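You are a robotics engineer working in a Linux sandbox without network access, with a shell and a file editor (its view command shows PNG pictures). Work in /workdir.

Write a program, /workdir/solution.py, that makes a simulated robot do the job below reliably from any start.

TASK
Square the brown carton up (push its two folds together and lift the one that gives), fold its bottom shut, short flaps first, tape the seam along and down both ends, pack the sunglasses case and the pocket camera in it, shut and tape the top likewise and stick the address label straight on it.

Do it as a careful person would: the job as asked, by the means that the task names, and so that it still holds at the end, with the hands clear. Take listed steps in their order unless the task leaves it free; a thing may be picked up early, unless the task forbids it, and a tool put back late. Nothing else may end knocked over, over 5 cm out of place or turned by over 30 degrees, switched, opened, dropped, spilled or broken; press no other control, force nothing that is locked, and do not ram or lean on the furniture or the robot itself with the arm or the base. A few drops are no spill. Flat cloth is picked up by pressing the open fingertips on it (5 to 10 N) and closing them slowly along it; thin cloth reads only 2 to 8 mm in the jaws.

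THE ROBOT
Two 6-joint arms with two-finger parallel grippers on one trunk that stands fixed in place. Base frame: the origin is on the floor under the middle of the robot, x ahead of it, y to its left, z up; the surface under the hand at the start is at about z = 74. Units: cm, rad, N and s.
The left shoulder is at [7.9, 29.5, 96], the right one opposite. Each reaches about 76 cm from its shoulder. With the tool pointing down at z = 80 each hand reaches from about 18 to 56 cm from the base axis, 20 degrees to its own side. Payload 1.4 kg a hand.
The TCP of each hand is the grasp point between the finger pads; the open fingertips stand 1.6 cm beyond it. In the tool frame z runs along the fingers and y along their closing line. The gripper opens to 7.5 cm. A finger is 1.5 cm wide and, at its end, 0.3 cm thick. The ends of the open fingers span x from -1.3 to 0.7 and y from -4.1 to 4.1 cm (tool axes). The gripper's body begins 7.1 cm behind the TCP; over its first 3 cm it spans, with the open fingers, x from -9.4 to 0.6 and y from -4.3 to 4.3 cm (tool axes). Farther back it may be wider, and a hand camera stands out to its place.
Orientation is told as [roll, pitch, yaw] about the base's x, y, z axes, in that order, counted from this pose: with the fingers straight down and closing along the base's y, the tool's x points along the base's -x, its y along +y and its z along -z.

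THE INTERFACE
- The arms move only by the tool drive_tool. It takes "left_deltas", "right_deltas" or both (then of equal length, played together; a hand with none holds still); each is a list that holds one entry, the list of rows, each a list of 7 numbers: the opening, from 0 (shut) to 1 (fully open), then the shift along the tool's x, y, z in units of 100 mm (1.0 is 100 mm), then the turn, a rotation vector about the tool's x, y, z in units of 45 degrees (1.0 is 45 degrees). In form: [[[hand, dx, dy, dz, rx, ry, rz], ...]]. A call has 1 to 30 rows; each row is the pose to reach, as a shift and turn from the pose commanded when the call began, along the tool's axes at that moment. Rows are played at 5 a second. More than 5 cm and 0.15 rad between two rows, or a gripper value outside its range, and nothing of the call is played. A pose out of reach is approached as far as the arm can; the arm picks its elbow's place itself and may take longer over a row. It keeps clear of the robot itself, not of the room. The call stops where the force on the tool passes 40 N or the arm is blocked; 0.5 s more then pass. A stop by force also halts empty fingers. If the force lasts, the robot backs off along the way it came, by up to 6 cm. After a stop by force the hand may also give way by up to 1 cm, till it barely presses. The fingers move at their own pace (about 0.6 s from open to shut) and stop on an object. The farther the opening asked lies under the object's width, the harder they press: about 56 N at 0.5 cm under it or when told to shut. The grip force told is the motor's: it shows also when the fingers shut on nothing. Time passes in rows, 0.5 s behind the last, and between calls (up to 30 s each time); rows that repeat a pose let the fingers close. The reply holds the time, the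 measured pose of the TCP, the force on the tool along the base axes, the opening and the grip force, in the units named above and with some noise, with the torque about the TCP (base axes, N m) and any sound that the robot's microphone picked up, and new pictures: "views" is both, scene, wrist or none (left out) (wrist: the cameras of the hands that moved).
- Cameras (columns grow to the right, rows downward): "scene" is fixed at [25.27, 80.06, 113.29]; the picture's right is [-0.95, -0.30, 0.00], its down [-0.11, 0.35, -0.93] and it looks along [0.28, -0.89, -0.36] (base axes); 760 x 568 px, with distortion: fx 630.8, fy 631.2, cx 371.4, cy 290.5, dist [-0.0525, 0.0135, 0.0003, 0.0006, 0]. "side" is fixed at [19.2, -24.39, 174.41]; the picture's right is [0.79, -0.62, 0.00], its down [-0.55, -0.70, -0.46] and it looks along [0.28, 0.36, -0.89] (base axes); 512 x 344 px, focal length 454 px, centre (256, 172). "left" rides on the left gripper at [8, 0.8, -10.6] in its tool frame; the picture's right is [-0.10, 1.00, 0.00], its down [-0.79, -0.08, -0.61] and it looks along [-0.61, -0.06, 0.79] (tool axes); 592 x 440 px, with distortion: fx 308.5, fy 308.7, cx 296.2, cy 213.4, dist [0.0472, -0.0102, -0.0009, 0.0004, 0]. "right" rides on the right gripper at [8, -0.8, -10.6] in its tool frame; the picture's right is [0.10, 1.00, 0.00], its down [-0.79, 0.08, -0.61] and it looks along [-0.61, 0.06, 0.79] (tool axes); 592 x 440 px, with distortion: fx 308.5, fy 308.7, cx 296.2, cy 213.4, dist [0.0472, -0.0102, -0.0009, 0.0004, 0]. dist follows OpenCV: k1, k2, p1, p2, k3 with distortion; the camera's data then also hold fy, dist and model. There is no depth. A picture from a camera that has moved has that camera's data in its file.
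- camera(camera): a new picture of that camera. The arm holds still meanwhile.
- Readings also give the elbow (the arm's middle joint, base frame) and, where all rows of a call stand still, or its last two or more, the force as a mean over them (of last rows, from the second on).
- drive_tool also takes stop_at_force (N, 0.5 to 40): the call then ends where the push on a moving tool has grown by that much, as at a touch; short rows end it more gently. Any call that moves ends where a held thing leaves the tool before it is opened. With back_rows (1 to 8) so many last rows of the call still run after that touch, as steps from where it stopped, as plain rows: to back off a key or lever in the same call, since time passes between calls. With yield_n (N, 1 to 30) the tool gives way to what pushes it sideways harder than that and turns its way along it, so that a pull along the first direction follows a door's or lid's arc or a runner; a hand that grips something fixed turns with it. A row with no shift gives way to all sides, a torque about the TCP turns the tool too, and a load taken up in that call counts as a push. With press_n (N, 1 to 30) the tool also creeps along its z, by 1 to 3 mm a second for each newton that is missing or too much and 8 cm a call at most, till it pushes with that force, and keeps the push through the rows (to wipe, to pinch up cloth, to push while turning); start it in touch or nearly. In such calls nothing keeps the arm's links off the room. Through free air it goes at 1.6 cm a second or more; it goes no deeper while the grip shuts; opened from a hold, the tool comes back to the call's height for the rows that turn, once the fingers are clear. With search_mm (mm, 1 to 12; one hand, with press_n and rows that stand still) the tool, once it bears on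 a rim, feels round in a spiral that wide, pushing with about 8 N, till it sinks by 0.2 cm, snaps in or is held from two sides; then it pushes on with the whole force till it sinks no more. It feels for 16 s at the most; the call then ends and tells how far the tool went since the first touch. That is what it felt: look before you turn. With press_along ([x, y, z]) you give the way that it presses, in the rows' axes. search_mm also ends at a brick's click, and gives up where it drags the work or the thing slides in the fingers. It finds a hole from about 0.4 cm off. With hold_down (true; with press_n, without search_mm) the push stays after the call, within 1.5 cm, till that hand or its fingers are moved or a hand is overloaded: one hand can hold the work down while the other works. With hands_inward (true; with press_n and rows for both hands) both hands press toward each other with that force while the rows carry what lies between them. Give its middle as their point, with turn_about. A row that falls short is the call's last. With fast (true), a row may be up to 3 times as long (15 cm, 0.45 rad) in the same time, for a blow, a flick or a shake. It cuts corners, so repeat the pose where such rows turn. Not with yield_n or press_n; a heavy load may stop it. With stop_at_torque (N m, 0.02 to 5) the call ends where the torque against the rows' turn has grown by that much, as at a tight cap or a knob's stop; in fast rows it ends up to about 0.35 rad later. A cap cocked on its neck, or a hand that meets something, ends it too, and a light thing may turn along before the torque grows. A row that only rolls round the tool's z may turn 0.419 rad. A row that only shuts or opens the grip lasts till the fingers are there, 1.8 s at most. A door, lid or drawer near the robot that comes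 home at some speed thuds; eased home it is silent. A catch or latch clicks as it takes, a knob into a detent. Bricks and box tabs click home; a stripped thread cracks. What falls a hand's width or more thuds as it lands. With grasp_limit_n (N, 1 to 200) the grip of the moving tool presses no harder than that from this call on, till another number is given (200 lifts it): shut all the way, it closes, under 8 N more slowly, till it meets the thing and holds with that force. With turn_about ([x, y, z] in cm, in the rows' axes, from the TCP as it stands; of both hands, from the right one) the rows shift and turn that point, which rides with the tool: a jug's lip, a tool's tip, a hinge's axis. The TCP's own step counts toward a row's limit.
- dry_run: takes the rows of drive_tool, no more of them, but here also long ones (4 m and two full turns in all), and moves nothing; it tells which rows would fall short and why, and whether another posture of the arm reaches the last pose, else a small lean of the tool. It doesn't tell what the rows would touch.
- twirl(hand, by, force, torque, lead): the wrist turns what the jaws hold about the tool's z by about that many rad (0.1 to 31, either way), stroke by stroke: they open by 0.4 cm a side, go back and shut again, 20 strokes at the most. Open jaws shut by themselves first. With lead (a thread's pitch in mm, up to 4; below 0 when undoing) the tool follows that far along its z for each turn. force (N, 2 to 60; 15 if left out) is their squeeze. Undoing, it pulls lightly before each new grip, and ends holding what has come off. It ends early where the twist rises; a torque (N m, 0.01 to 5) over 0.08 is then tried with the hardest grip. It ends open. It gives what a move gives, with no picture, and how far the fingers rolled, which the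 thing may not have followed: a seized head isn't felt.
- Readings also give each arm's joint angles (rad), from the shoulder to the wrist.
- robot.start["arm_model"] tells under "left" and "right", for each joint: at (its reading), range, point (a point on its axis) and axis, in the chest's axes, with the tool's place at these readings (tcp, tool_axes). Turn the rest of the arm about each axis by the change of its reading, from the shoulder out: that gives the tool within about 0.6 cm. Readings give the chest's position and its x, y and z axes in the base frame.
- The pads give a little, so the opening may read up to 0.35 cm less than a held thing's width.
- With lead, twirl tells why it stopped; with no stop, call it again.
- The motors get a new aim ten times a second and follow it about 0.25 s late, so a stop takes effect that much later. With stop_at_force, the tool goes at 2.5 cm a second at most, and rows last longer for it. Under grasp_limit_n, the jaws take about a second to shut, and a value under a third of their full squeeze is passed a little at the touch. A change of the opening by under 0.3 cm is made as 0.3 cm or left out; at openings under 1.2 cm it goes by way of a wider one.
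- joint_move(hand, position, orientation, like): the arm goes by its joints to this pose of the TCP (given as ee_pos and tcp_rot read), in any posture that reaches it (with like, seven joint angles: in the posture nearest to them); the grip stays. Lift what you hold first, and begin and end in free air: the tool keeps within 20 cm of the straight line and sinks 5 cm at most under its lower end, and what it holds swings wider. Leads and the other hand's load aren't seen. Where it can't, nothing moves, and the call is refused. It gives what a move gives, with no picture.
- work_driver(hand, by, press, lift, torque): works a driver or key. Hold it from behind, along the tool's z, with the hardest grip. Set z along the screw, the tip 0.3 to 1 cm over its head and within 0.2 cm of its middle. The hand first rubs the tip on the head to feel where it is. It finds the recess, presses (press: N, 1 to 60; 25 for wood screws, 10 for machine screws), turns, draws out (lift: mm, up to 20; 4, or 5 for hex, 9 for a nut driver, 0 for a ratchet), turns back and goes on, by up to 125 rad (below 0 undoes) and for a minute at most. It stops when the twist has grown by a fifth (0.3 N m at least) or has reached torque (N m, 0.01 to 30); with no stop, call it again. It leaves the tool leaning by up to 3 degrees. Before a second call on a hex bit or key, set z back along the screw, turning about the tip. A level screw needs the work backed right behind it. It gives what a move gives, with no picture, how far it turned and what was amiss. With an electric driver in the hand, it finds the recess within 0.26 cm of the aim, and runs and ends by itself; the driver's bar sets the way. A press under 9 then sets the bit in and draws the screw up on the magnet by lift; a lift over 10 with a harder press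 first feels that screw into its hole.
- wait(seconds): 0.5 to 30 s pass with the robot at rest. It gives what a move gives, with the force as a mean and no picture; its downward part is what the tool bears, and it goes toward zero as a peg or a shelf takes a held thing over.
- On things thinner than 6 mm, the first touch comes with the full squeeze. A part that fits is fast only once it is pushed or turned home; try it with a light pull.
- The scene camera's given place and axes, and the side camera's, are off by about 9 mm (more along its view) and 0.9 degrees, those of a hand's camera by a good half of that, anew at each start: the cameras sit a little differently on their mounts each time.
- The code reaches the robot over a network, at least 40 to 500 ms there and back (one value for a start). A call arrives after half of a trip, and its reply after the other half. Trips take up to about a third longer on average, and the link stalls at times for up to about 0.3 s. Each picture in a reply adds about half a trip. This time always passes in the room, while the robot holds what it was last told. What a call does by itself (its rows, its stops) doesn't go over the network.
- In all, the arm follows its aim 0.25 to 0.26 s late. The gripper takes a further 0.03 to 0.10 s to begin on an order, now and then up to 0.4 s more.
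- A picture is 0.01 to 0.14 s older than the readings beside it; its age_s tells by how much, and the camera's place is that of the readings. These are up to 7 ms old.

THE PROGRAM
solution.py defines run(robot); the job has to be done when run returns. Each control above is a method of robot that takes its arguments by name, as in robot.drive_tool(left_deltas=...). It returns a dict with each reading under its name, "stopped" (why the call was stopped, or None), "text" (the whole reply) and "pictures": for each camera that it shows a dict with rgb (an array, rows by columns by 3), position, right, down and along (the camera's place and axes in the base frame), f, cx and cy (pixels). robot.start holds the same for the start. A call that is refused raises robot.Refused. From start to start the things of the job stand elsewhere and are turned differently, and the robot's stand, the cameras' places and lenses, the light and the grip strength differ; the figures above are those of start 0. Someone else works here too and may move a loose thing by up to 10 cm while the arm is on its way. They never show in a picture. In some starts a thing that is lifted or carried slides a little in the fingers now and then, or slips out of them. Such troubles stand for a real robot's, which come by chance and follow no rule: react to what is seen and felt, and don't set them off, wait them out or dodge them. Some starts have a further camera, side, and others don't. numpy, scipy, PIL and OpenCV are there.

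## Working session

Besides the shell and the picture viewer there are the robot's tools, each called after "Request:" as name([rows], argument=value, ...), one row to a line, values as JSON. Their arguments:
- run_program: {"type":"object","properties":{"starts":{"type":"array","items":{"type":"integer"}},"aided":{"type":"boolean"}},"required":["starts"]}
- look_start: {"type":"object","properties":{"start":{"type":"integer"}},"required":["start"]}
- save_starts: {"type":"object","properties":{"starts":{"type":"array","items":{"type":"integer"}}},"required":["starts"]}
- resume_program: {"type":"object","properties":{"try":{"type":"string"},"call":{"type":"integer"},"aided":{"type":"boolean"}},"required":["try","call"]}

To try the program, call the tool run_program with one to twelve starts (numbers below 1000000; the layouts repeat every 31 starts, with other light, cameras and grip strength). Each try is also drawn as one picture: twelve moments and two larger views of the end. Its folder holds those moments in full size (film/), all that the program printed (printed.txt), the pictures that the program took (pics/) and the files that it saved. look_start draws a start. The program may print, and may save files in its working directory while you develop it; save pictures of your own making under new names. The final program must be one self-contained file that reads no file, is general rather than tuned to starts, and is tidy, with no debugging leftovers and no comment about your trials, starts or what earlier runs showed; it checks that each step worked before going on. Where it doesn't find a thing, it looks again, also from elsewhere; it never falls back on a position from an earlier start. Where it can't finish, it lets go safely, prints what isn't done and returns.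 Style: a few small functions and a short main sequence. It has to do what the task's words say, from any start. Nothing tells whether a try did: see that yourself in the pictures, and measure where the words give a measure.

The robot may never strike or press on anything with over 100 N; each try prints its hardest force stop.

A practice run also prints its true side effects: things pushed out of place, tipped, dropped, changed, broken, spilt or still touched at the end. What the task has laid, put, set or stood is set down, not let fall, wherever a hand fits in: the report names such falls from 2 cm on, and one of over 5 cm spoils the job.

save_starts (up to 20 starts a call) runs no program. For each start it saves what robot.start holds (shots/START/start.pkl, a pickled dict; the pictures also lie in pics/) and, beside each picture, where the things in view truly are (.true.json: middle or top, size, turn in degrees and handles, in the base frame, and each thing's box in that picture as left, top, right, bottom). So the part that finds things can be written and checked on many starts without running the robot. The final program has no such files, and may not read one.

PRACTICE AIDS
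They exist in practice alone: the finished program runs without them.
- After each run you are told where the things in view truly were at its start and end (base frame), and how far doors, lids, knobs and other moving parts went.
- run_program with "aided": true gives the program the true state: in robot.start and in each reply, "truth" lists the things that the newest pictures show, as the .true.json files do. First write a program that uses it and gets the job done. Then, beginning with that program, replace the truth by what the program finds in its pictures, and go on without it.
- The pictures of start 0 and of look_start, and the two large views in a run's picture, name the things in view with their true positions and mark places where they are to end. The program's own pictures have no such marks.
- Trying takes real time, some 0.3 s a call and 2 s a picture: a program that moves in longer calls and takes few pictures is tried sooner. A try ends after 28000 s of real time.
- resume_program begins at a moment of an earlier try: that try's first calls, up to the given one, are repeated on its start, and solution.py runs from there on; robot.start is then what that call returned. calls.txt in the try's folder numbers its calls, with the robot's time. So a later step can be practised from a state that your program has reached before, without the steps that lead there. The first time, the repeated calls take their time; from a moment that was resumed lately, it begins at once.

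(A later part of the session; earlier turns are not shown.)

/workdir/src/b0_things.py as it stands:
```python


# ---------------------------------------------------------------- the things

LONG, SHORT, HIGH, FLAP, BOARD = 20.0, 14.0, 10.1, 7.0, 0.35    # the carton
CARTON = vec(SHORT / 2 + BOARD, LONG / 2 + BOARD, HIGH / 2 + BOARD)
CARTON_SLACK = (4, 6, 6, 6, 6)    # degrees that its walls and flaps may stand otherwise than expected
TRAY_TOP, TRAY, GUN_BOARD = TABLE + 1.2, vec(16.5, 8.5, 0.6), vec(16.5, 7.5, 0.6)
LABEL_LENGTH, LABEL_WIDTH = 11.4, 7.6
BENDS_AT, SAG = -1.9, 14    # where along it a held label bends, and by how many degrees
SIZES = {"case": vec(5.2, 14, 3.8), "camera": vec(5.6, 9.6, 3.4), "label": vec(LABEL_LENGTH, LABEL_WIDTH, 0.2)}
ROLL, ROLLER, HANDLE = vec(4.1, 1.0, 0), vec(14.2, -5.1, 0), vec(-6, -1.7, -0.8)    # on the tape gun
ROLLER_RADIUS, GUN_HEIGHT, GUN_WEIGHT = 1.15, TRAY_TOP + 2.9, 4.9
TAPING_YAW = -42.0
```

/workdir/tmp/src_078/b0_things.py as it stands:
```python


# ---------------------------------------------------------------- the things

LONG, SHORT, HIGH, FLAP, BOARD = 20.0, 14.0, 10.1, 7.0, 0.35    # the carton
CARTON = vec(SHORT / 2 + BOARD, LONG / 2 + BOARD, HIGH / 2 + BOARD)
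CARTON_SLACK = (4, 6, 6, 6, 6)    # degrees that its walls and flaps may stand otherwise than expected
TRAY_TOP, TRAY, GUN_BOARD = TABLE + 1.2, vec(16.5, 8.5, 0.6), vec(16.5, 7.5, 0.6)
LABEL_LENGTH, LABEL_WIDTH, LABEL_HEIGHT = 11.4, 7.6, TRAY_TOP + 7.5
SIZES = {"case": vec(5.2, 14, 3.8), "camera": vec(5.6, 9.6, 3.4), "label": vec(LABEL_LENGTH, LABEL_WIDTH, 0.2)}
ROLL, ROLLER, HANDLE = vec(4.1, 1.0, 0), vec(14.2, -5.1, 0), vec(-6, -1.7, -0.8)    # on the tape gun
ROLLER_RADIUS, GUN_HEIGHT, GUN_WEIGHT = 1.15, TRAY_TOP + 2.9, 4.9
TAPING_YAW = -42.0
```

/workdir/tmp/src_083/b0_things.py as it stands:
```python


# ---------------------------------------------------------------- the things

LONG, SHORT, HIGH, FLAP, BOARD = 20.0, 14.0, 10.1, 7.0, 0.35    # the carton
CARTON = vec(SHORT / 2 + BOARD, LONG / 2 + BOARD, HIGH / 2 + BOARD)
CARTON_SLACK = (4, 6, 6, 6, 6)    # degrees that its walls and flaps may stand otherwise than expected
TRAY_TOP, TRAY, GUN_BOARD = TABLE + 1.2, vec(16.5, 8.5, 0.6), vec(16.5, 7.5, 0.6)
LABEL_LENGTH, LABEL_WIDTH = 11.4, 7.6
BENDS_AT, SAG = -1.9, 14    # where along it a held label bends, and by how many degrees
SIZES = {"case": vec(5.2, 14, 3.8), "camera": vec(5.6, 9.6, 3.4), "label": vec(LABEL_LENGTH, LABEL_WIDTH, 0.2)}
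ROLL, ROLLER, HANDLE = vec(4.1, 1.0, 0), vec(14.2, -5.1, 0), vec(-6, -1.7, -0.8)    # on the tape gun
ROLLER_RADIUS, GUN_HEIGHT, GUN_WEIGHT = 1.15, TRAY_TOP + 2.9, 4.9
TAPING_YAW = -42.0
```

```bash
cd /workdir; grep -l "did not get round" runs/*/out.txt runs/*/printed.txt; for f in $(grep -l "did not get round" runs/0[789]*/out.txt); do echo $f; grep -B7 "did not get round" $f | cut -c1-200 | head -30; done; echo; grep -h "\] round" runs/09*/out.txt | sed -E 's/.*(R\[[^]]*\]e\[[^]]*\]).*/\1/' | paste - - | head -70
```

```text
runs/074_start31/out.txt
runs/074_start54/out.txt
runs/074_start55/out.txt
runs/075_start54/out.txt
runs/076_start31/out.txt
runs/077_start62/out.txt
runs/077_start71/out.txt
runs/078_start103/out.txt
runs/086_start124/out.txt
runs/086_start128/out.txt
runs/089_start147/out.txt
runs/091_start155/out.txt
runs/083_start116/printed.txt
runs/084_start124/printed.txt
runs/084_start127/printed.txt
runs/094_start210/printed.txt
runs/094_start217/printed.txt
runs/095_start198/printed.txt
runs/097_start272/printed.txt
runs/097_start275/printed.txt
runs/097_start310/printed.txt
runs/074_start31/out.txt
[454] seen carton [37.4 5.4] -1 [4. 10. -2. 6. -2.] q97 err[0.4 0.6]-0
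[454] == stand_up C[44.5,4.9,79.2]y-90t90 bbf=90 btf=1 fbf=90 lbf=90 lw=88 rbf=90
[454] spot [0. 0. 0.] 35 -2.91 -0.53 -2.91 C[44.5,4.9,79.2]y-90t90 bbf=90 btf=1 fbf=90 lbf=90 lw=88 rbf=90
[467] seen carton [37.6 4.6] 35 [-0. 2. 3. 4. -0.] q84 err[0.4 0.2]1
[467] == drag_to C[43.2,8.5,79.2]y-55t90 bbf=90 fbf=90 lbf=90 lw=88 rbf=90
[470] seen case [64.4 -14.3] -175 q65 err[0.5 -0.3]-1
[474] seen case [64.1 -14.2] -173 q89 err[0.2 -0.2]1
pack: the fingers did not get round the case
runs/074_start54/out.txt
[432] == stand_up C[44.7,2.1,79.2]y-90t90 bbf=90 btf=1 fbf=90 lbf=90 lw=88 rbf=90
[432] spot [0. 0. 0.] 35 -0.66 0.8 -0.66 C[44.7,2.1,79.2]y-90t90 bbf=90 btf=1 fbf=90 lbf=90 lw=88 rbf=90
[445] seen carton [38.3 1.8] 35 [-2. 0. 8. 5. 9.] q73 err[0.5 -0.3]1
[445] == drag_to C[43.2,5.9,79.2]y-56t90 bbf=90 fbf=90 lbf=90 lw=88 rbf=90
[448] seen case [57.4 -17. ] -165 q62 err[0.4 -0.4]1
[451] seen case [57.2 -17. ] -165 q82 err[0.2 -0.4]1
[455] seen case [56.9 -17.1] -165 q64 err[-0.1 -0.5]1
pack: the fingers did not get round the case
--
[466] seen carton [38.4 1.7] 35 [-2. -1. 8. 4. 12.] q76 err[0.5 -0.3]0
[469] seen case [52.8 -18.4] -167 q35 err[0.1 -0.7]0
[472] seen case [52.7 -18.3] -167 q37 err[0. -0.6]0
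[475] seen case [52.7 -18.2] -166 q34 err[-0. -0.5]1
[478] seen case [52.7 -18.1] -167 q55 err[0. -0.5]0
[481] seen case [52.7 -18.1] -167 q59 err[0. -0.4]0
[485] seen case [52.6 -18.2] -168 q49 err[-0. -0.6]-1
pack: the fingers did not get round the case
[486] TROUBLE R[52.7 -18. 82.3]e[0. -0.1 -5.6] C[43.2,5.9,79.2]y-56t90 bbf=90 fbf=90 lbf=90 lw=88 rbf=90
[496] seen carton [38.3 1.7] 35 [-2. 2. 8. 4. 9.] q79 err[0.5 -0.3]1
[499] seen case [52.7 -18.3] -167 q47 err[0. -0.6]-0
[502] seen case [52.7 -18.2] -167 q47 err[-0. -0.5]0
[506] seen case [52.9 -18.4] -166 q75 err[0.2 -0.7]1
pack: the fingers did not get round the case
[507] TROUBLE R[52.7 -18.1 82.4]e[-0. -0. -5.7] C[43.2,5.9,79.2]y-56t90 bbf=90 fbf=90 lbf=90 lw=88 rbf=90
[517] seen carton [38.4 1.8] 35 [-2. 3. 8. 4. 10.] q78 err[0.5 -0.2]1
[520] seen case [52.7 -18.3] -167 q47 err[0.1 -0.6]0
[523] seen case [52.7 -18.3] -167 q57 err[0. -0.6]0
[527] seen case [52.8 -18.4] -167 q67 err[0.1 -0.7]0
pack: the fingers did not get round the case
[528] TROUBLE R[52.8 -18.2 82.4]e[-0.1 -0.1 -5.7] C[43.2,5.9,79.2]y-56t90 bbf=90 fbf=90 lbf=90 lw=88 rbf=90
runs/074_start55/out.txt
[469] down [36.3, 2.1, 81.1] R[35.8 1.6 80.9]e[-0. 0.1 -0.1]w5.18 C[42.3,4.3,79.2]y-55t90 bbf=90 fbf=90 lbf=90 lw=88 rbf=90
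[470] down [36.4, 2.3, 77.0] R[35.8 1.7 76.8]e[-0. -0.1 -0.3]w5.18 C[42.3,4.2,79.2]y-55t90 bbf=90 fbf=90 lbf=90 lw=88 rbf=90 rtf=-1
[471] released [36.4, 2.3, 76.6] R[35.8 1.7 76.8]e[0. -0.1 -0.2] C[42.3,4.2,79.2]y-55t90 bbf=90 fbf=90 lbf=90 lw=88 rbf=90 rtf=-1
[473] slid [32.9, -0.2, 76.6] R[34.8 1.2 80.1]e[0.2 -0.1 0.2] C[42.7,4.5,79.2]y-52t90 bbf=90 fbf=90 lbf=90 lw=88 rbf=90 rtf=-1
[479] seen carton [37.1 -0.1] 38 [-2. 2. 4. 5. -1.] q66 err[0.7 0. ]-0
[482] seen camera [56.3 -19.3] -153 q79 err[0.1 -0.6]1
[486] seen camera [55.9 -19.1] -153 q71 err[-0.3 -0.4]1
pack: the fingers did not get round the camera
runs/075_start54/out.txt
[92] slide camera [12.5 5. 0. ] 1 [0.5 0.4 -0.8] C[51.2,27.0,74.5]y-79t2 bbf=1 lw=2
[99] pressed [64.6, -14.9, 76.9] R[64.4 -15.5 78.5]e[0.8 0.3 0.1] C[51.2,27.0,74.5]y-79t2 bbf=1 lw=2
[100] slid [54.9, -21.7, 76.9] R[53.8 -23.2 77.8]e[0.5 0.1 0.8] C[51.2,27.0,74.5]y-79t2 bbf=1 lw=2
[106] seen camera [55.4 -22. ] -165 q57 err[0.5 -0.4]0
[109] seen camera [55.4 -22. ] -166 q53 err[0.5 -0.4]-1
[110] grip camera 1.92 [0. -1. -0.8] [-0. -0.2 -1. ] C[51.2,27.0,74.5]y-79t2 bbf=1 lw=2
[113] seen camera [55.3 -21.8] -165 q64 err[0.4 -0.2]0
lay_item: the fingers did not get round the camera
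[117] TROUBLE R[55.5 -21.1 82.4]e[-0.4 0.3 -6.3] C[51.2,27.0,74.5]y-79t2 bbf=1 lw=2
[122] STOP None ['right hand out of reach, approached as far as the arm can: row 3 (row 3: joint 4 at its end (1 is at the shoulder); short by 1.8 cm and 0.0 rad)']
[132] seen camera [55.4 -22. ] -165 q63 err[0.5 -0.4]0
[133] grip camera 1.73 [0. -1. -0.8] [-0. -0.2 -1. ] C[51.2,27.0,74.5]y-79t2 bbf=1 lw=2
[136] seen camera [55.3 -21.9] -165 q68 err[0.4 -0.3]0
lay_item: the fingers did not get round the camera
[140] TROUBLE R[55.3 -21.2 82.2]e[-0.3 0.2 -6.1] C[51.2,27.0,74.5]y-79t2 bbf=1 lw=2
[145] STOP None ['right hand out of reach, approached as far as the arm can: row 3 (row 3: joint 4 at its end (1 is at the shoulder); short by 1.1 cm and 0.0 rad)']
[155] seen camera [55.5 -22. ] -165 q57 err[0.6 -0.4]0
[158] seen camera [55.4 -21.9] -166 q52 err[0.5 -0.3]-1
[159] grip camera 1.66 [0. -1. -0.8] [-0. -0.2 -1. ] C[51.2,27.0,74.5]y-79t2 bbf=1 lw=2
[162] seen camera [55.3 -21.7] -164 q66 err[0.4 -0.1]1
lay_item: the fingers did not get round the camera
[166] TROUBLE R[55.1 -20.9 82.2]e[-0. 0.1 -6.1] C[51.2,27.0,74.5]y-79t2 bbf=1 lw=2
[171] STOP None ['right hand out of reach, approached as far as the arm can: row 4 (row 4: joint 4 at its end (1 is at the shoulder); short by 1.9 cm and 0.0 rad)']
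[181] seen camera [55.5 -22. ] -164 q59 err[0.6 -0.4]1
[184] seen camera [55.5 -22. ] -165 q58 err[0.6 -0.4]-0
[185] grip camera 1.75 [-0. -1. -0.8] [-0. -0.2 -1. ] C[51.2,27.0,74.5]y-79t2 bbf=1 lw=2
[188] seen camera [55.3 -21.7] -164 q68 err[0.4 -0.1]1
lay_item: the fingers did not get round the camera
[192] TROUBLE R[55.1 -21. 82.2]e[-0.1 0.3 -6.1] C[51.2,27.0,74.5]y-79t2 bbf=1 lw=2
[197] STOP None ['right hand out of reach, approached as far as the arm can: row 4 (row 4: joint 4 at its end (1 is at the shoulder); short by 1.7 cm and 0.0 rad)']
runs/076_start31/out.txt
[110] slid [69.0, -15.3, 76.9] R[67.1 -16.9 77.2]e[0.6 0.3 1.4] C[47.4,25.4,74.5]y-90t2 lw=2
[111] slid [66.7, -16.8, 76.9] R[64.8 -18.4 77.2]e[0.6 0.2 1.4] C[47.4,25.4,74.5]y-90t2 lw=2
[112] slid [64.5, -18.3, 76.9] R[62.5 -19.8 77.3]e[0.5 0.1 1.3] C[47.4,25.4,74.5]y-90t2 lw=2
[118] seen camera [64.3 -18.5] -171 q60 err[-0.1 -0.2]3
[121] seen camera [64.3 -18.4] -173 q64 err[-0.1 -0.1]1
[122] grip camera 0.38 [-0.1 -1. -0.5] [-0.3 -0.2 -0.9] C[47.4,25.4,74.5]y-90t2 lw=2
[125] seen camera [64.1 -18.4] -173 q95 err[-0.3 -0.1]1
lay_item: the fingers did not get round the camera
[129] TROUBLE R[64.9 -17.2 78.9]e[-0.8 -0.1 -2.4] C[47.4,25.4,74.5]y-90t2 lw=2
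[134] STOP None ["right hand out of reach, approached as far as the arm can: row 4 (row 4: the arm can't take that pose from this posture; short by 1.9 cm and 0.0 rad)"]
[144] seen camera [64.2 -18.5] -173 q66 err[-0.2 -0.2]1
[145] grip camera 0.59 [-0.1 -1. -0.5] [-0.3 -0.2 -0.9] C[47.4,25.4,74.5]y-90t2 lw=2
[148] seen camera [64.1 -18.3] -173 q79 err[-0.3 0. ]1
lay_item: the fingers did not get round the camera
[150] TROUBLE R[64.8 -17.2 78.8]e[-0.8 -0. -2.4] C[47.4,25.4,74.5]y-90t2 lw=2
[160] seen camera [64.3 -18.4] -172 q62 err[-0.1 -0.2]2
[163] seen camera [64.2 -18.2] -173 q62 err[-0.2 -0. ]1
[164] grip camera 0.46 [-0.1 -1. -0.5] [-0.3 -0.2 -0.9] C[47.4,25.4,74.5]y-90t2 lw=2
[167] seen camera [64.1 -18.2] -173 q82 err[-0.3 -0. ]1
lay_item: the fingers did not get round the camera
[169] TROUBLE R[65.4 -16.9 78.9]e[-1.3 -0.3 -2.4] C[47.4,25.4,74.5]y-90t2 lw=2
[172] STOP None ["right hand out of reach, approached as far as the arm can: row 2 (row 2: the arm can't take that pose from this posture; short by 0.7 cm and 0.0 rad)"]
[180] seen camera [64.3 -18.3] -173 q59 err[-0. -0.2]1
[183] seen camera [64.3 -18.2] -174 q62 err[-0. -0.1]0
[184] grip camera 0.6 [-0.1 -1. -0.5] [-0.3 -0.2 -0.9] C[47.4,25.4,74.5]y-90t2 lw=2
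[187] seen camera [64.1 -18.2] -173 q88 err[-0.2 -0.1]1
lay_item: the fingers did not get round the camera
[191] TROUBLE R[65.4 -16.9 79.2]e[-1.3 -0.3 -2.7] C[47.4,25.4,74.5]y-90t2 lw=2
[194] STOP None ["right hand out of reach, approached as far as the arm can: row 2 (row 2: the arm can't take that pose from this posture; short by 1.5 cm and 0.0 rad)"]
| <run_path>.Trouble: the fingers did not get round the camera | raise Trouble(complaint) | File "solution.py", line 27, in expect | ~~~~~~^^^^^^^^^^^^^^^^^^^^^^^^^^^^^^^^^^^^^^^^^^^^^^^^^^^^^^^^^^^^^
runs/077_start62/out.txt
[518] slide case [2.5 -0. 0. ] 0.27 [0.3 0.1 -0.9] [-0.2 1. -0. ] [0.3 0.1 -1. ] C[43.0,8.5,79.2]y-55t90 bbf=90 fbf=90 lbf=90 lw=88 rbf=90
[522] slid [60.2, 0.0, 76.6] R[58.5 -0.5 78. ]e[0.5 0.3 -0.2] C[43.0,8.5,79.2]y-55t90 bbf=90 fbf=90 lbf=90 lw=88 rbf=90
[523] slid [57.1, -1.1, 77.3] R[54.8 -2.3 76.6]e[2. 0.9 1.2] C[43.0,8.5,79.2]y-55t90 bbf=90 fbf=90 lbf=90 lw=88 rbf=90
[529] seen case [58.8 -0.4] -154 q58 err[1.6 0.4]4
[532] seen case [58.6 -0.5] -154 q63 err[1.4 0.2]4
[533] grip case -10.16 [-0.1 0. -0.1] [-0.3 0.1 -1. ] C[43.0,8.5,79.2]y-55t90 bbf=90 fbf=90 lbf=90 lw=88 rbf=90
[536] seen case [58.3 -3. ] -156 q45 err[1.1 -2.2]2
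pack_case: the fingers did not get round the case
runs/077_start71/out.txt
[469] == pack_case C[42.0,4.2,79.2]y-56t90 bbf=90 fbf=90 lbf=90 ltf=1 lw=88 rbf=90
[472] seen carton [36.3 0.3] 35 [-3. 2. 5. 5. -1.] q75 err[0.5 -0.3]1
[476] slid [33.2, -1.9, 76.6] R[34.8 1.5 79.9]e[-0. 0.2 0.4] C[42.3,4.2,79.2]y-55t90 bbf=90 fbf=90 ftf=-1 lbf=90 ltf=1 lw=88 rbf=90 rtf=-2
[482] seen carton [36.6 0.2] 36 [-2. -1. 5. 5. -1.] q74 err[0.6 -0.3]1
[485] seen camera [66. -27.8] 172 q64 err[0.1 -0.4]0
[486] grip camera 0.86 [-0.1 -0.1 -0.5] [-0.3 -0.2 -0.9] C[42.3,4.2,79.2]y-55t90 bbf=90 fbf=90 ftf=-1 lbf=90 ltf=1 lw=88 rbf=90 rtf=-2
[489] seen camera [65.9 -27.7] 173 q69 err[0.1 -0.3]1
pack_camera: the fingers did not get round the camera
runs/078_start103/out.txt
[455] spot [0. 0. 0.] 35 3.18 C[50.0,10.3,79.2]y-89t90 bbf=90 btf=1 fbf=90 ftf=1 lbf=90 lw=87 rbf=90
[468] seen carton [42. 9.2] 36 [-0. 6. -1. 4. -1.] q71 err[0.8 0.5]-0
[468] == drag_to C[48.2,13.9,79.2]y-54t90 bbf=90 fbf=90 ftf=1 lbf=90 lw=87 rbf=90
[471] seen case [55.9 -16.1] -87 q61 err[0.3 -0.2]2
[474] seen case [55.8 -16.1] -87 q68 err[0.3 -0.2]2
[475] grip case 1.47 [0. -3.1 -1. ] [0. 0.1 -1. ] C[48.2,13.9,79.2]y-54t90 bbf=90 fbf=90 ftf=1 lbf=90 lw=87 rbf=90
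[478] seen case [56. -16.2] -88 q67 err[0.4 -0.3]1
pack_case: the fingers did not get round the case
runs/086_start124/out.txt
[574] slid [62.9, -18.9, 76.9]y96t0 R[61.3 -19.9 78.2]e[-0.1 -0.6 0.4] C[43.9,8.6,79.2]y-54t90 bbf=90 fbf=90 lbf=90 ltf=1 lw=88 rbf=90
[580] seen camera [62.6 -19.4] -175 q62 err[0.1 -0.5]-1
[583] seen camera [62.7 -19.4] -175 q64 err[0.2 -0.6]-1
[584] grip camera 0.5 [-0.1 -0.1 -0.5] [-0.3 -0.2 -0.9] C[43.9,8.6,79.2]y-54t90 bbf=90 fbf=90 lbf=90 ltf=1 lw=88 rbf=90
[587] seen camera [62.6 -19.4] -173 q62 err[0.1 -0.5]1
[590] round [62.6, -19.0, 76.9]y96t0 R[62.8 -19.3 78.3]e[-0.1 -0. -0.5] C[43.9,8.6,79.2]y-54t90 bbf=90 fbf=90 lbf=90 ltf=1 lw=88 rbf=90
[591] round [62.8, -19.0, 76.9]y96t0 R[63.3 -19.1 77.7]e[-0.6 -0.1 -1.3] C[43.9,8.6,79.2]y-54t90 bbf=90 fbf=90 lbf=90 ltf=1 lw=88 rbf=90
pack_camera: the fingers did not get round the camera
runs/086_start128/out.txt
[660] seen carton [36.8 14. ] 35 [3. 5. 0. 4. -0.] q78 err[0.5 0.3]0
[660] == drag_to C[43.3,18.3,79.2]y-55t90 bbf=90 btf=-1 fbf=90 ftf=1 lbf=90 lw=87 rbf=90
[663] seen case [47. -11.8] -2 q97 err[0.4 -0.2]-0
[664] grip case 1.1 [0. -1.4 -0.6] [-0. -0.2 -1. ] C[43.3,18.3,79.2]y-55t90 bbf=90 btf=-1 fbf=90 ftf=1 lbf=90 lw=87 rbf=90
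[667] seen case [47. -11.9] -2 q98 err[0.5 -0.3]-0
[670] round [53.6, -13.1, 77.1]y-89t0 R[47.3 -13.2 78.7]e[-0.3 -0.1 -0.9] C[43.3,18.3,79.2]y-55t90 bbf=90 btf=-1 fbf=90 ftf=1 lbf=90 lw=87 rbf=90
[671] round [53.7, -13.1, 77.1]y-89t0 R[47.4 -13.3 78.5]e[-0.5 -0. -2. ] C[43.3,18.3,79.2]y-55t90 bbf=90 btf=-1 fbf=90 ftf=1 lbf=90 lw=87 rbf=90
pack_case: the fingers did not get round the case
--
[711] slide case [-2.5 -0. 0. ] 1 [0.7 0.3 -0.7] [-0.7 -0.3 -0.7] [0.3 0.1 -0.9] C[43.3,18.3,79.2]y-55t90 bbf=90 btf=-1 fbf=90 ftf=1 lbf=90 lw=87 rbf=90
[716] slid [51.7, -11.8, 77.1]y-88t0 R[49.6 -13. 78.7]e[1. 0.5 0.3] C[43.3,18.3,79.2]y-55t90 bbf=90 btf=-1 fbf=90 ftf=1 lbf=90 lw=87 rbf=90
[717] slid [49.9, -11.8, 78.1]y-86t57 R[42.7 -14.4 75.2]e[5.4 1.9 3.8] C[43.3,18.3,79.2]y-55t90 bbf=90 btf=-1 fbf=90 ftf=1 lbf=90 lw=87 rbf=90
[723] seen case [49.4 -12.2] 4 q84 err[0.8 -0.2]0
[724] grip case -0.27 [0.1 0. -0.3] [0.3 0.1 -1. ] C[43.3,18.3,79.2]y-55t90 bbf=90 btf=-1 fbf=90 ftf=1 lbf=90 lw=87 rbf=90
[727] seen case [49.1 -11.7] 3 q54 err[0.6 0.3]-1
[731] round [49.9, -11.8, 78.1]y-86t56 R[49.5 -11.6 80.6]e[-0.3 -0. -2.4] C[43.3,18.3,79.2]y-55t90 bbf=90 btf=-1 fbf=90 ftf=1 lbf=90 lw=87 rbf=90
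pack_case: the fingers did not get round the case
runs/089_start147/out.txt
[499] seen carton [36.6 3.7] 36 [-1. 5. 4. 3. 8.] q82 err[0.1 -0.1]1
[499] == drag_to C[41.6,8.1,79.2]y-55t90 bbf=90 fbf=90 ftf=1 lbf=90 ltf=1 lw=88 rbf=90
[502] seen case [57.1 -17.3] -166 q98 err[-0.2 -0.4]0
[503] grip case 0.67 [-0. -3.1 -0.8] [-0.1 0.1 -1. ] C[41.6,8.1,79.2]y-55t90 bbf=90 fbf=90 ftf=1 lbf=90 ltf=1 lw=88 rbf=90
[506] seen case [57.1 -17.2] -166 q88 err[-0.2 -0.3]0
[509] round [56.6, -16.9, 77.1]y104t0 R[56.6 -14.1 78.1]e[-0.3 -0.1 -0.5] C[41.6,8.1,79.2]y-55t90 bbf=90 fbf=90 ftf=1 lbf=90 ltf=1 lw=88 rbf=90
[510] round [56.6, -16.9, 77.1]y104t0 R[57.3 -13.9 77.4]e[-1. -0.3 -1.1] C[41.6,8.1,79.2]y-55t90 bbf=90 fbf=90 ftf=1 lbf=90 ltf=1 lw=88 rbf=90
pack_case: the fingers did not get round the case
[510] TROUBLE R[57.3 -13.9 77.4]e[-1. -0.3 -1.1] C[41.6,8.1,79.2]y-55t90 bbf=90 fbf=90 ftf=1 lbf=90 ltf=1 lw=88 rbf=90
[520] seen carton [36.6 3.7] 35 [-1. 5. 4. 3. 9.] q86 err[0. -0.2]1
[523] seen case [57.1 -17.3] -166 q97 err[-0.1 -0.4]0
[524] grip case 0.73 [-0. -3.1 -0.8] [-0.1 0.1 -1. ] C[41.6,8.1,79.2]y-55t90 bbf=90 fbf=90 ftf=1 lbf=90 ltf=1 lw=88 rbf=90
[527] seen case [57.1 -17.2] -166 q85 err[-0.1 -0.4]0
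[531] round [56.6, -16.9, 77.1]y104t0 R[56.6 -14.2 78.2]e[-0.3 -0.1 -0.7] C[41.6,8.1,79.2]y-55t90 bbf=90 fbf=90 ftf=1 lbf=90 ltf=1 lw=88 rbf=90
[532] round [56.6, -16.9, 77.1]y104t0 R[57.2 -14. 77.4]e[-0.9 -0.2 -1.2] C[41.6,8.1,79.2]y-55t90 bbf=90 fbf=90 ftf=1 lbf=90 ltf=1 lw=88 rbf=90
pack_case: the fingers did not get round the case
[532] TROUBLE R[57.2 -14. 77.4]e[-0.9 -0.2 -1.2] C[41.6,8.1,79.2]y-55t90 bbf=90 fbf=90 ftf=1 lbf=90 ltf=1 lw=88 rbf=90
[542] seen carton [36.6 3.8] 35 [-1. 5. 4. 3. 9.] q83 err[0.1 -0.1]1
[545] seen case [57.1 -17.3] -166 q95 err[-0.1 -0.4]0
[546] grip case 0.71 [-0. -3.1 -0.8] [-0.1 0.1 -1. ] C[41.6,8.1,79.2]y-55t90 bbf=90 fbf=90 ftf=1 lbf=90 ltf=1 lw=88 rbf=90
[549] seen case [57.1 -17.2] -166 q90 err[-0.2 -0.4]0
[552] round [56.6, -16.9, 77.1]y104t0 R[56.6 -14.2 78.1]e[-0.3 -0.1 -0.6] C[41.6,8.1,79.2]y-55t90 bbf=90 fbf=90 ftf=1 lbf=90 ltf=1 lw=88 rbf=90
[553] round [56.6, -16.9, 77.1]y104t0 R[57.2 -14. 77.3]e[-0.9 -0.2 -1.1] C[41.6,8.1,79.2]y-55t90 bbf=90 fbf=90 ftf=1 lbf=90 ltf=1 lw=88 rbf=90
pack_case: the fingers did not get round the case
[553] TROUBLE R[57.2 -14. 77.3]e[-0.9 -0.2 -1.1] C[41.6,8.1,79.2]y-55t90 bbf=90 fbf=90 ftf=1 lbf=90 ltf=1 lw=88 rbf=90
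[563] seen carton [36.5 3.8] 35 [-1. 5. 3. 2. 8.] q80 err[-0. -0.1]1
[566] seen case [57.1 -17.3] -166 q95 err[-0.2 -0.4]0
[567] grip case 0.66 [-0. -3.1 -0.8] [-0.1 0.1 -1. ] C[41.6,8.1,79.2]y-55t90 bbf=90 fbf=90 ftf=1 lbf=90 ltf=1 lw=88 rbf=90
[570] seen case [57.1 -17.2] -166 q92 err[-0.2 -0.3]0
[574] round [56.6, -16.9, 77.1]y104t0 R[56.6 -14.1 78.1]e[-0.3 -0.1 -0.5] C[41.6,8.1,79.2]y-55t90 bbf=90 fbf=90 ftf=1 lbf=90 ltf=1 lw=88 rbf=90
runs/091_start155/out.txt
[570] slid [63.9, -19.0, 77.1]y95t0 R[64.1 -19.1 78.6]e[-0.1 0.3 0.1] C[43.7,8.9,79.2]y-55t90 bbf=90 fbf=90 lbf=90 lw=88 rbf=90
[571] slid [62.8, -20.7, 77.1]y95t0 R[62.9 -20.9 78.6]e[-0.4 0.1 0.1] C[43.7,8.9,79.2]y-55t90 bbf=90 fbf=90 lbf=90 lw=88 rbf=90
[577] seen case [62.5 -21. ] -176 q97 err[0. -0.5]-1
[578] grip case 0.5 [-0.1 -1.5 -0.7] [-0.3 -0.2 -0.9] C[43.7,8.9,79.2]y-55t90 bbf=90 fbf=90 lbf=90 lw=88 rbf=90
[581] seen case [62.4 -20.8] -175 q87 err[-0. -0.3]0
[584] round [62.8, -20.7, 77.1]y95t0 R[62.7 -19.3 78.5]e[-0.3 -0. -0.7] C[43.7,8.9,79.2]y-55t90 bbf=90 fbf=90 lbf=90 lw=88 rbf=90
[585] round [62.8, -20.7, 77.1]y95t0 R[63.1 -19.3 78.2]e[-0.7 -0.1 -1.7] C[43.7,8.9,79.2]y-55t90 bbf=90 fbf=90 lbf=90 lw=88 rbf=90
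pack_case: the fingers did not get round the case

R[51.4 -27.2 77.8]e[0. -0.1 -0. ]	R[51.6 -27.1 76.7]e[-0.2 -0.2 -0.2]
R[59.8 -27.7 78.4]e[-0. 0. -0.8]	R[60. -27.7 76.8]e[-0.1 -0.1 -0.6]
R[38.5 -21. 78.4]e[-0.2 -0. -0.6]	R[38.5 -21.2 76.8]e[-0.2 0.1 -0.3]
R[35. -13.5 77.6]e[-0.1 -0. -0.2]	R[35.1 -13.5 76.3]e[-0.2 0. -0.2]
R[62.7 -19.3 78.5]e[-0.3 -0. -0.7]	R[63.1 -19.3 78.2]e[-0.7 -0.1 -1.7]
R[62.6 -19.2 78.5]e[-0.3 0. -0.8]	R[63.2 -19.1 78. ]e[-0.9 -0.1 -1.5]
R[62.7 -19.3 78.5]e[-0.2 -0.1 -0.7]	R[63.2 -19.3 77.5]e[-0.7 -0.1 -1.1]
R[63.7 -17.9 78.1]e[0.1 -0. -0.3]	R[64. -17.9 77.4]e[-0.2 -0. -1. ]
R[51.8 -27.4 78.4]e[-0.3 -0.1 -0.6]	R[51.7 -27.5 76.8]e[-0.2 -0. -0.3]
R[60.2 -28. 77.8]e[-0.2 0.1 -0.2]	R[60. -27.9 76.3]e[-0. 0.1 0. ]
R[38.7 -21. 78.4]e[-0.3 -0.1 -0.6]	R[38.6 -20.9 76.9]e[-0.3 -0.2 -0.4]
R[34. -14.1 77.7]e[-0.2 -0.1 -0.3]	R[33.9 -14.1 76.3]e[-0.1 -0.1 -0.2]
R[60.1 -20.9 77.6]e[0.1 0. -0. ]	R[60.3 -20.9 76.5]e[-0.1 -0.1 -0.2]
R[63.3 -18.9 78.6]e[-0.2 -0. -0.9]	R[63.1 -19. 76.8]e[-0. 0. -0.3]
```

```bash
cd /workdir; ls runs/097_start310/pics/*.png | tail -45 | xargs -n1 basename | tr '\n' ' '; cat dev/pm
```

```text
547_left.png 548_right.png 551_right.png 571_right.png 587_right.png 591_right.png 614_left.png 615_right.png 625_left.png 626_right.png 629_right.png 651_right.png 654_right.png 658_right.png 672_left.png 673_right.png 683_left.png 684_right.png 688_right.png 703_right.png 708_right.png 721_left.png 722_right.png 731_left.png 732_right.png 735_right.png 740_right.png 754_left.png 755_right.png 764_left.png 765_right.png 768_right.png 772_right.png 785_left.png 786_right.png 795_left.png 796_right.png 799_right.png 803_right.png 823_left.png 824_right.png 833_left.png 834_right.png 837_right.png 841_right.png #!/usr/bin/env python3
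# pm run scale cols from to  -> tmp/m.png montage of a run's own pictures
import sys,glob,re,cv2,numpy as np
run=sorted(glob.glob(f'/workdir/runs/{sys.argv[1]}*'))[-1]; sc=float(sys.argv[2]); cols=int(sys.argv[3])
fs=sorted(glob.glob(run+'/pics/*.png'),key=lambda f:int(re.search(r'/(\d+)_[a-z]+\.png',f)[1]))
sel=[]
for a in sys.argv[4:]:
    lo,hi=(a.split('-')*2)[:2] if '-' in a else (a,a)
    sel+=[f for f in fs if int(lo)<=int(re.search(r'/(\d+)_[a-z]+\.png',f)[1])<=int(hi)]
ims=[]
for f in sel:
    im=cv2.resize(cv2.imread(f),(int(592*sc),int(440*sc)),interpolation=cv2.INTER_AREA); cv2.putText(im,f.split('/')[-1][:-4],(3,14),0,0.5,(0,0,255),2); ims.append(im)
while len(ims)%cols: ims.append(0*ims[0])
cv2.imwrite('/workdir/tmp/m.png',np.vstack([np.hstack(ims[i:i+cols]) for i in range(0,len(ims),cols)])); print(len(sel))
```

```bash
cd /workdir; ls runs/097_start279/pics/*.png | xargs -n1 basename | sort -n | tail -42 | tr '\n' ' '; grep -n "SIZES\b" src/b0_things.py src/b2_models.py | head; grep -n "^TRAY\|^LABEL\|^BENDS\|^SAG" src/*.py; grep -n "def feeder_parts" -A16 src/*.py
```

```text
383_left.png 395_right.png 427_right.png 482_left.png 483_right.png 486_right.png 490_left.png 491_right.png 504_left.png 505_right.png 521_left.png 522_right.png 536_left.png 537_right.png 549_left.png 550_right.png 553_right.png 573_right.png 577_right.png 596_left.png 597_right.png 600_right.png 603_right.png 624_right.png 627_right.png 644_right.png 661_right.png 664_left.png 665_right.png 668_right.png 689_right.png 692_right.png 707_right.png 723_left.png 724_right.png 727_right.png 740_left.png 741_right.png 744_right.png 760_left.png 761_right.png 764_right.png src/b0_things.py:11:SIZES = {"case": vec(5.2, 14, 3.8), "camera": vec(5.6, 9.6, 3.4), "label": vec(LABEL_LENGTH,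 LABEL_WIDTH, 0.2)}
src/b2_models.py:55:    return [rounded("red", case, SIZES["case"], 0.6)]
src/b0_things.py:8:TRAY_TOP, TRAY, GUN_BOARD = TABLE + 1.2, vec(16.5, 8.5, 0.6), vec(16.5, 7.5, 0.6)
src/b0_things.py:9:LABEL_LENGTH, LABEL_WIDTH = 11.4, 7.6
src/b0_things.py:10:BENDS_AT, SAG = -1.9, 14    # where along it a held label bends, and by how many degrees
src/b2_models.py:74:def feeder_parts(label):
src/b2_models.py-75-    return label_parts(label) + [block("dark", label, (-2.9, 8.4), (-5.9, 5.9), (-7.5, -0.2))]
src/b2_models.py-76-
src/b2_models.py-77-
src/b2_models.py-78-MODELS = {"tape gun": gun_parts, "case": case_parts, "camera": camera_parts}
src/b2_models.py-79-
src/b2_models.py-80-
src/b2_models.py-81-def on_tray(tray):
src/b2_models.py-82-    """Where to begin looking for the case, the pocket camera and the label."""
src/b2_models.py-83-    return {"case": tray.moved(-4.5, 0, 2.5), "camera": tray.moved(-12.8, 0, 2.3), "label": tray.moved(7.3, 0, 8.1)}
src/b2_models.py-84-
src/b2_models.py-85-
src/b2_models.py-86-def tray_parts(tray):
src/b2_models.py-87-    things = on_tray(tray)
src/b2_models.py-88-    return [block("green", tray, (-15.8, 15.8), (-7.8, 7.8), (TRAY[2],))] + case_parts(things["case"]) + feeder_parts(things["label"])
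```

```bash
cd /workdir; dev/pm 097_start279 0.6 4 553 573 577 600 624 644 668 689 707 727 744 764; cp tmp/m.png tmp/m1.png; dev/pm 097_start310 0.8 3 688 703 708 735 740 772
```

```text
12
6
```

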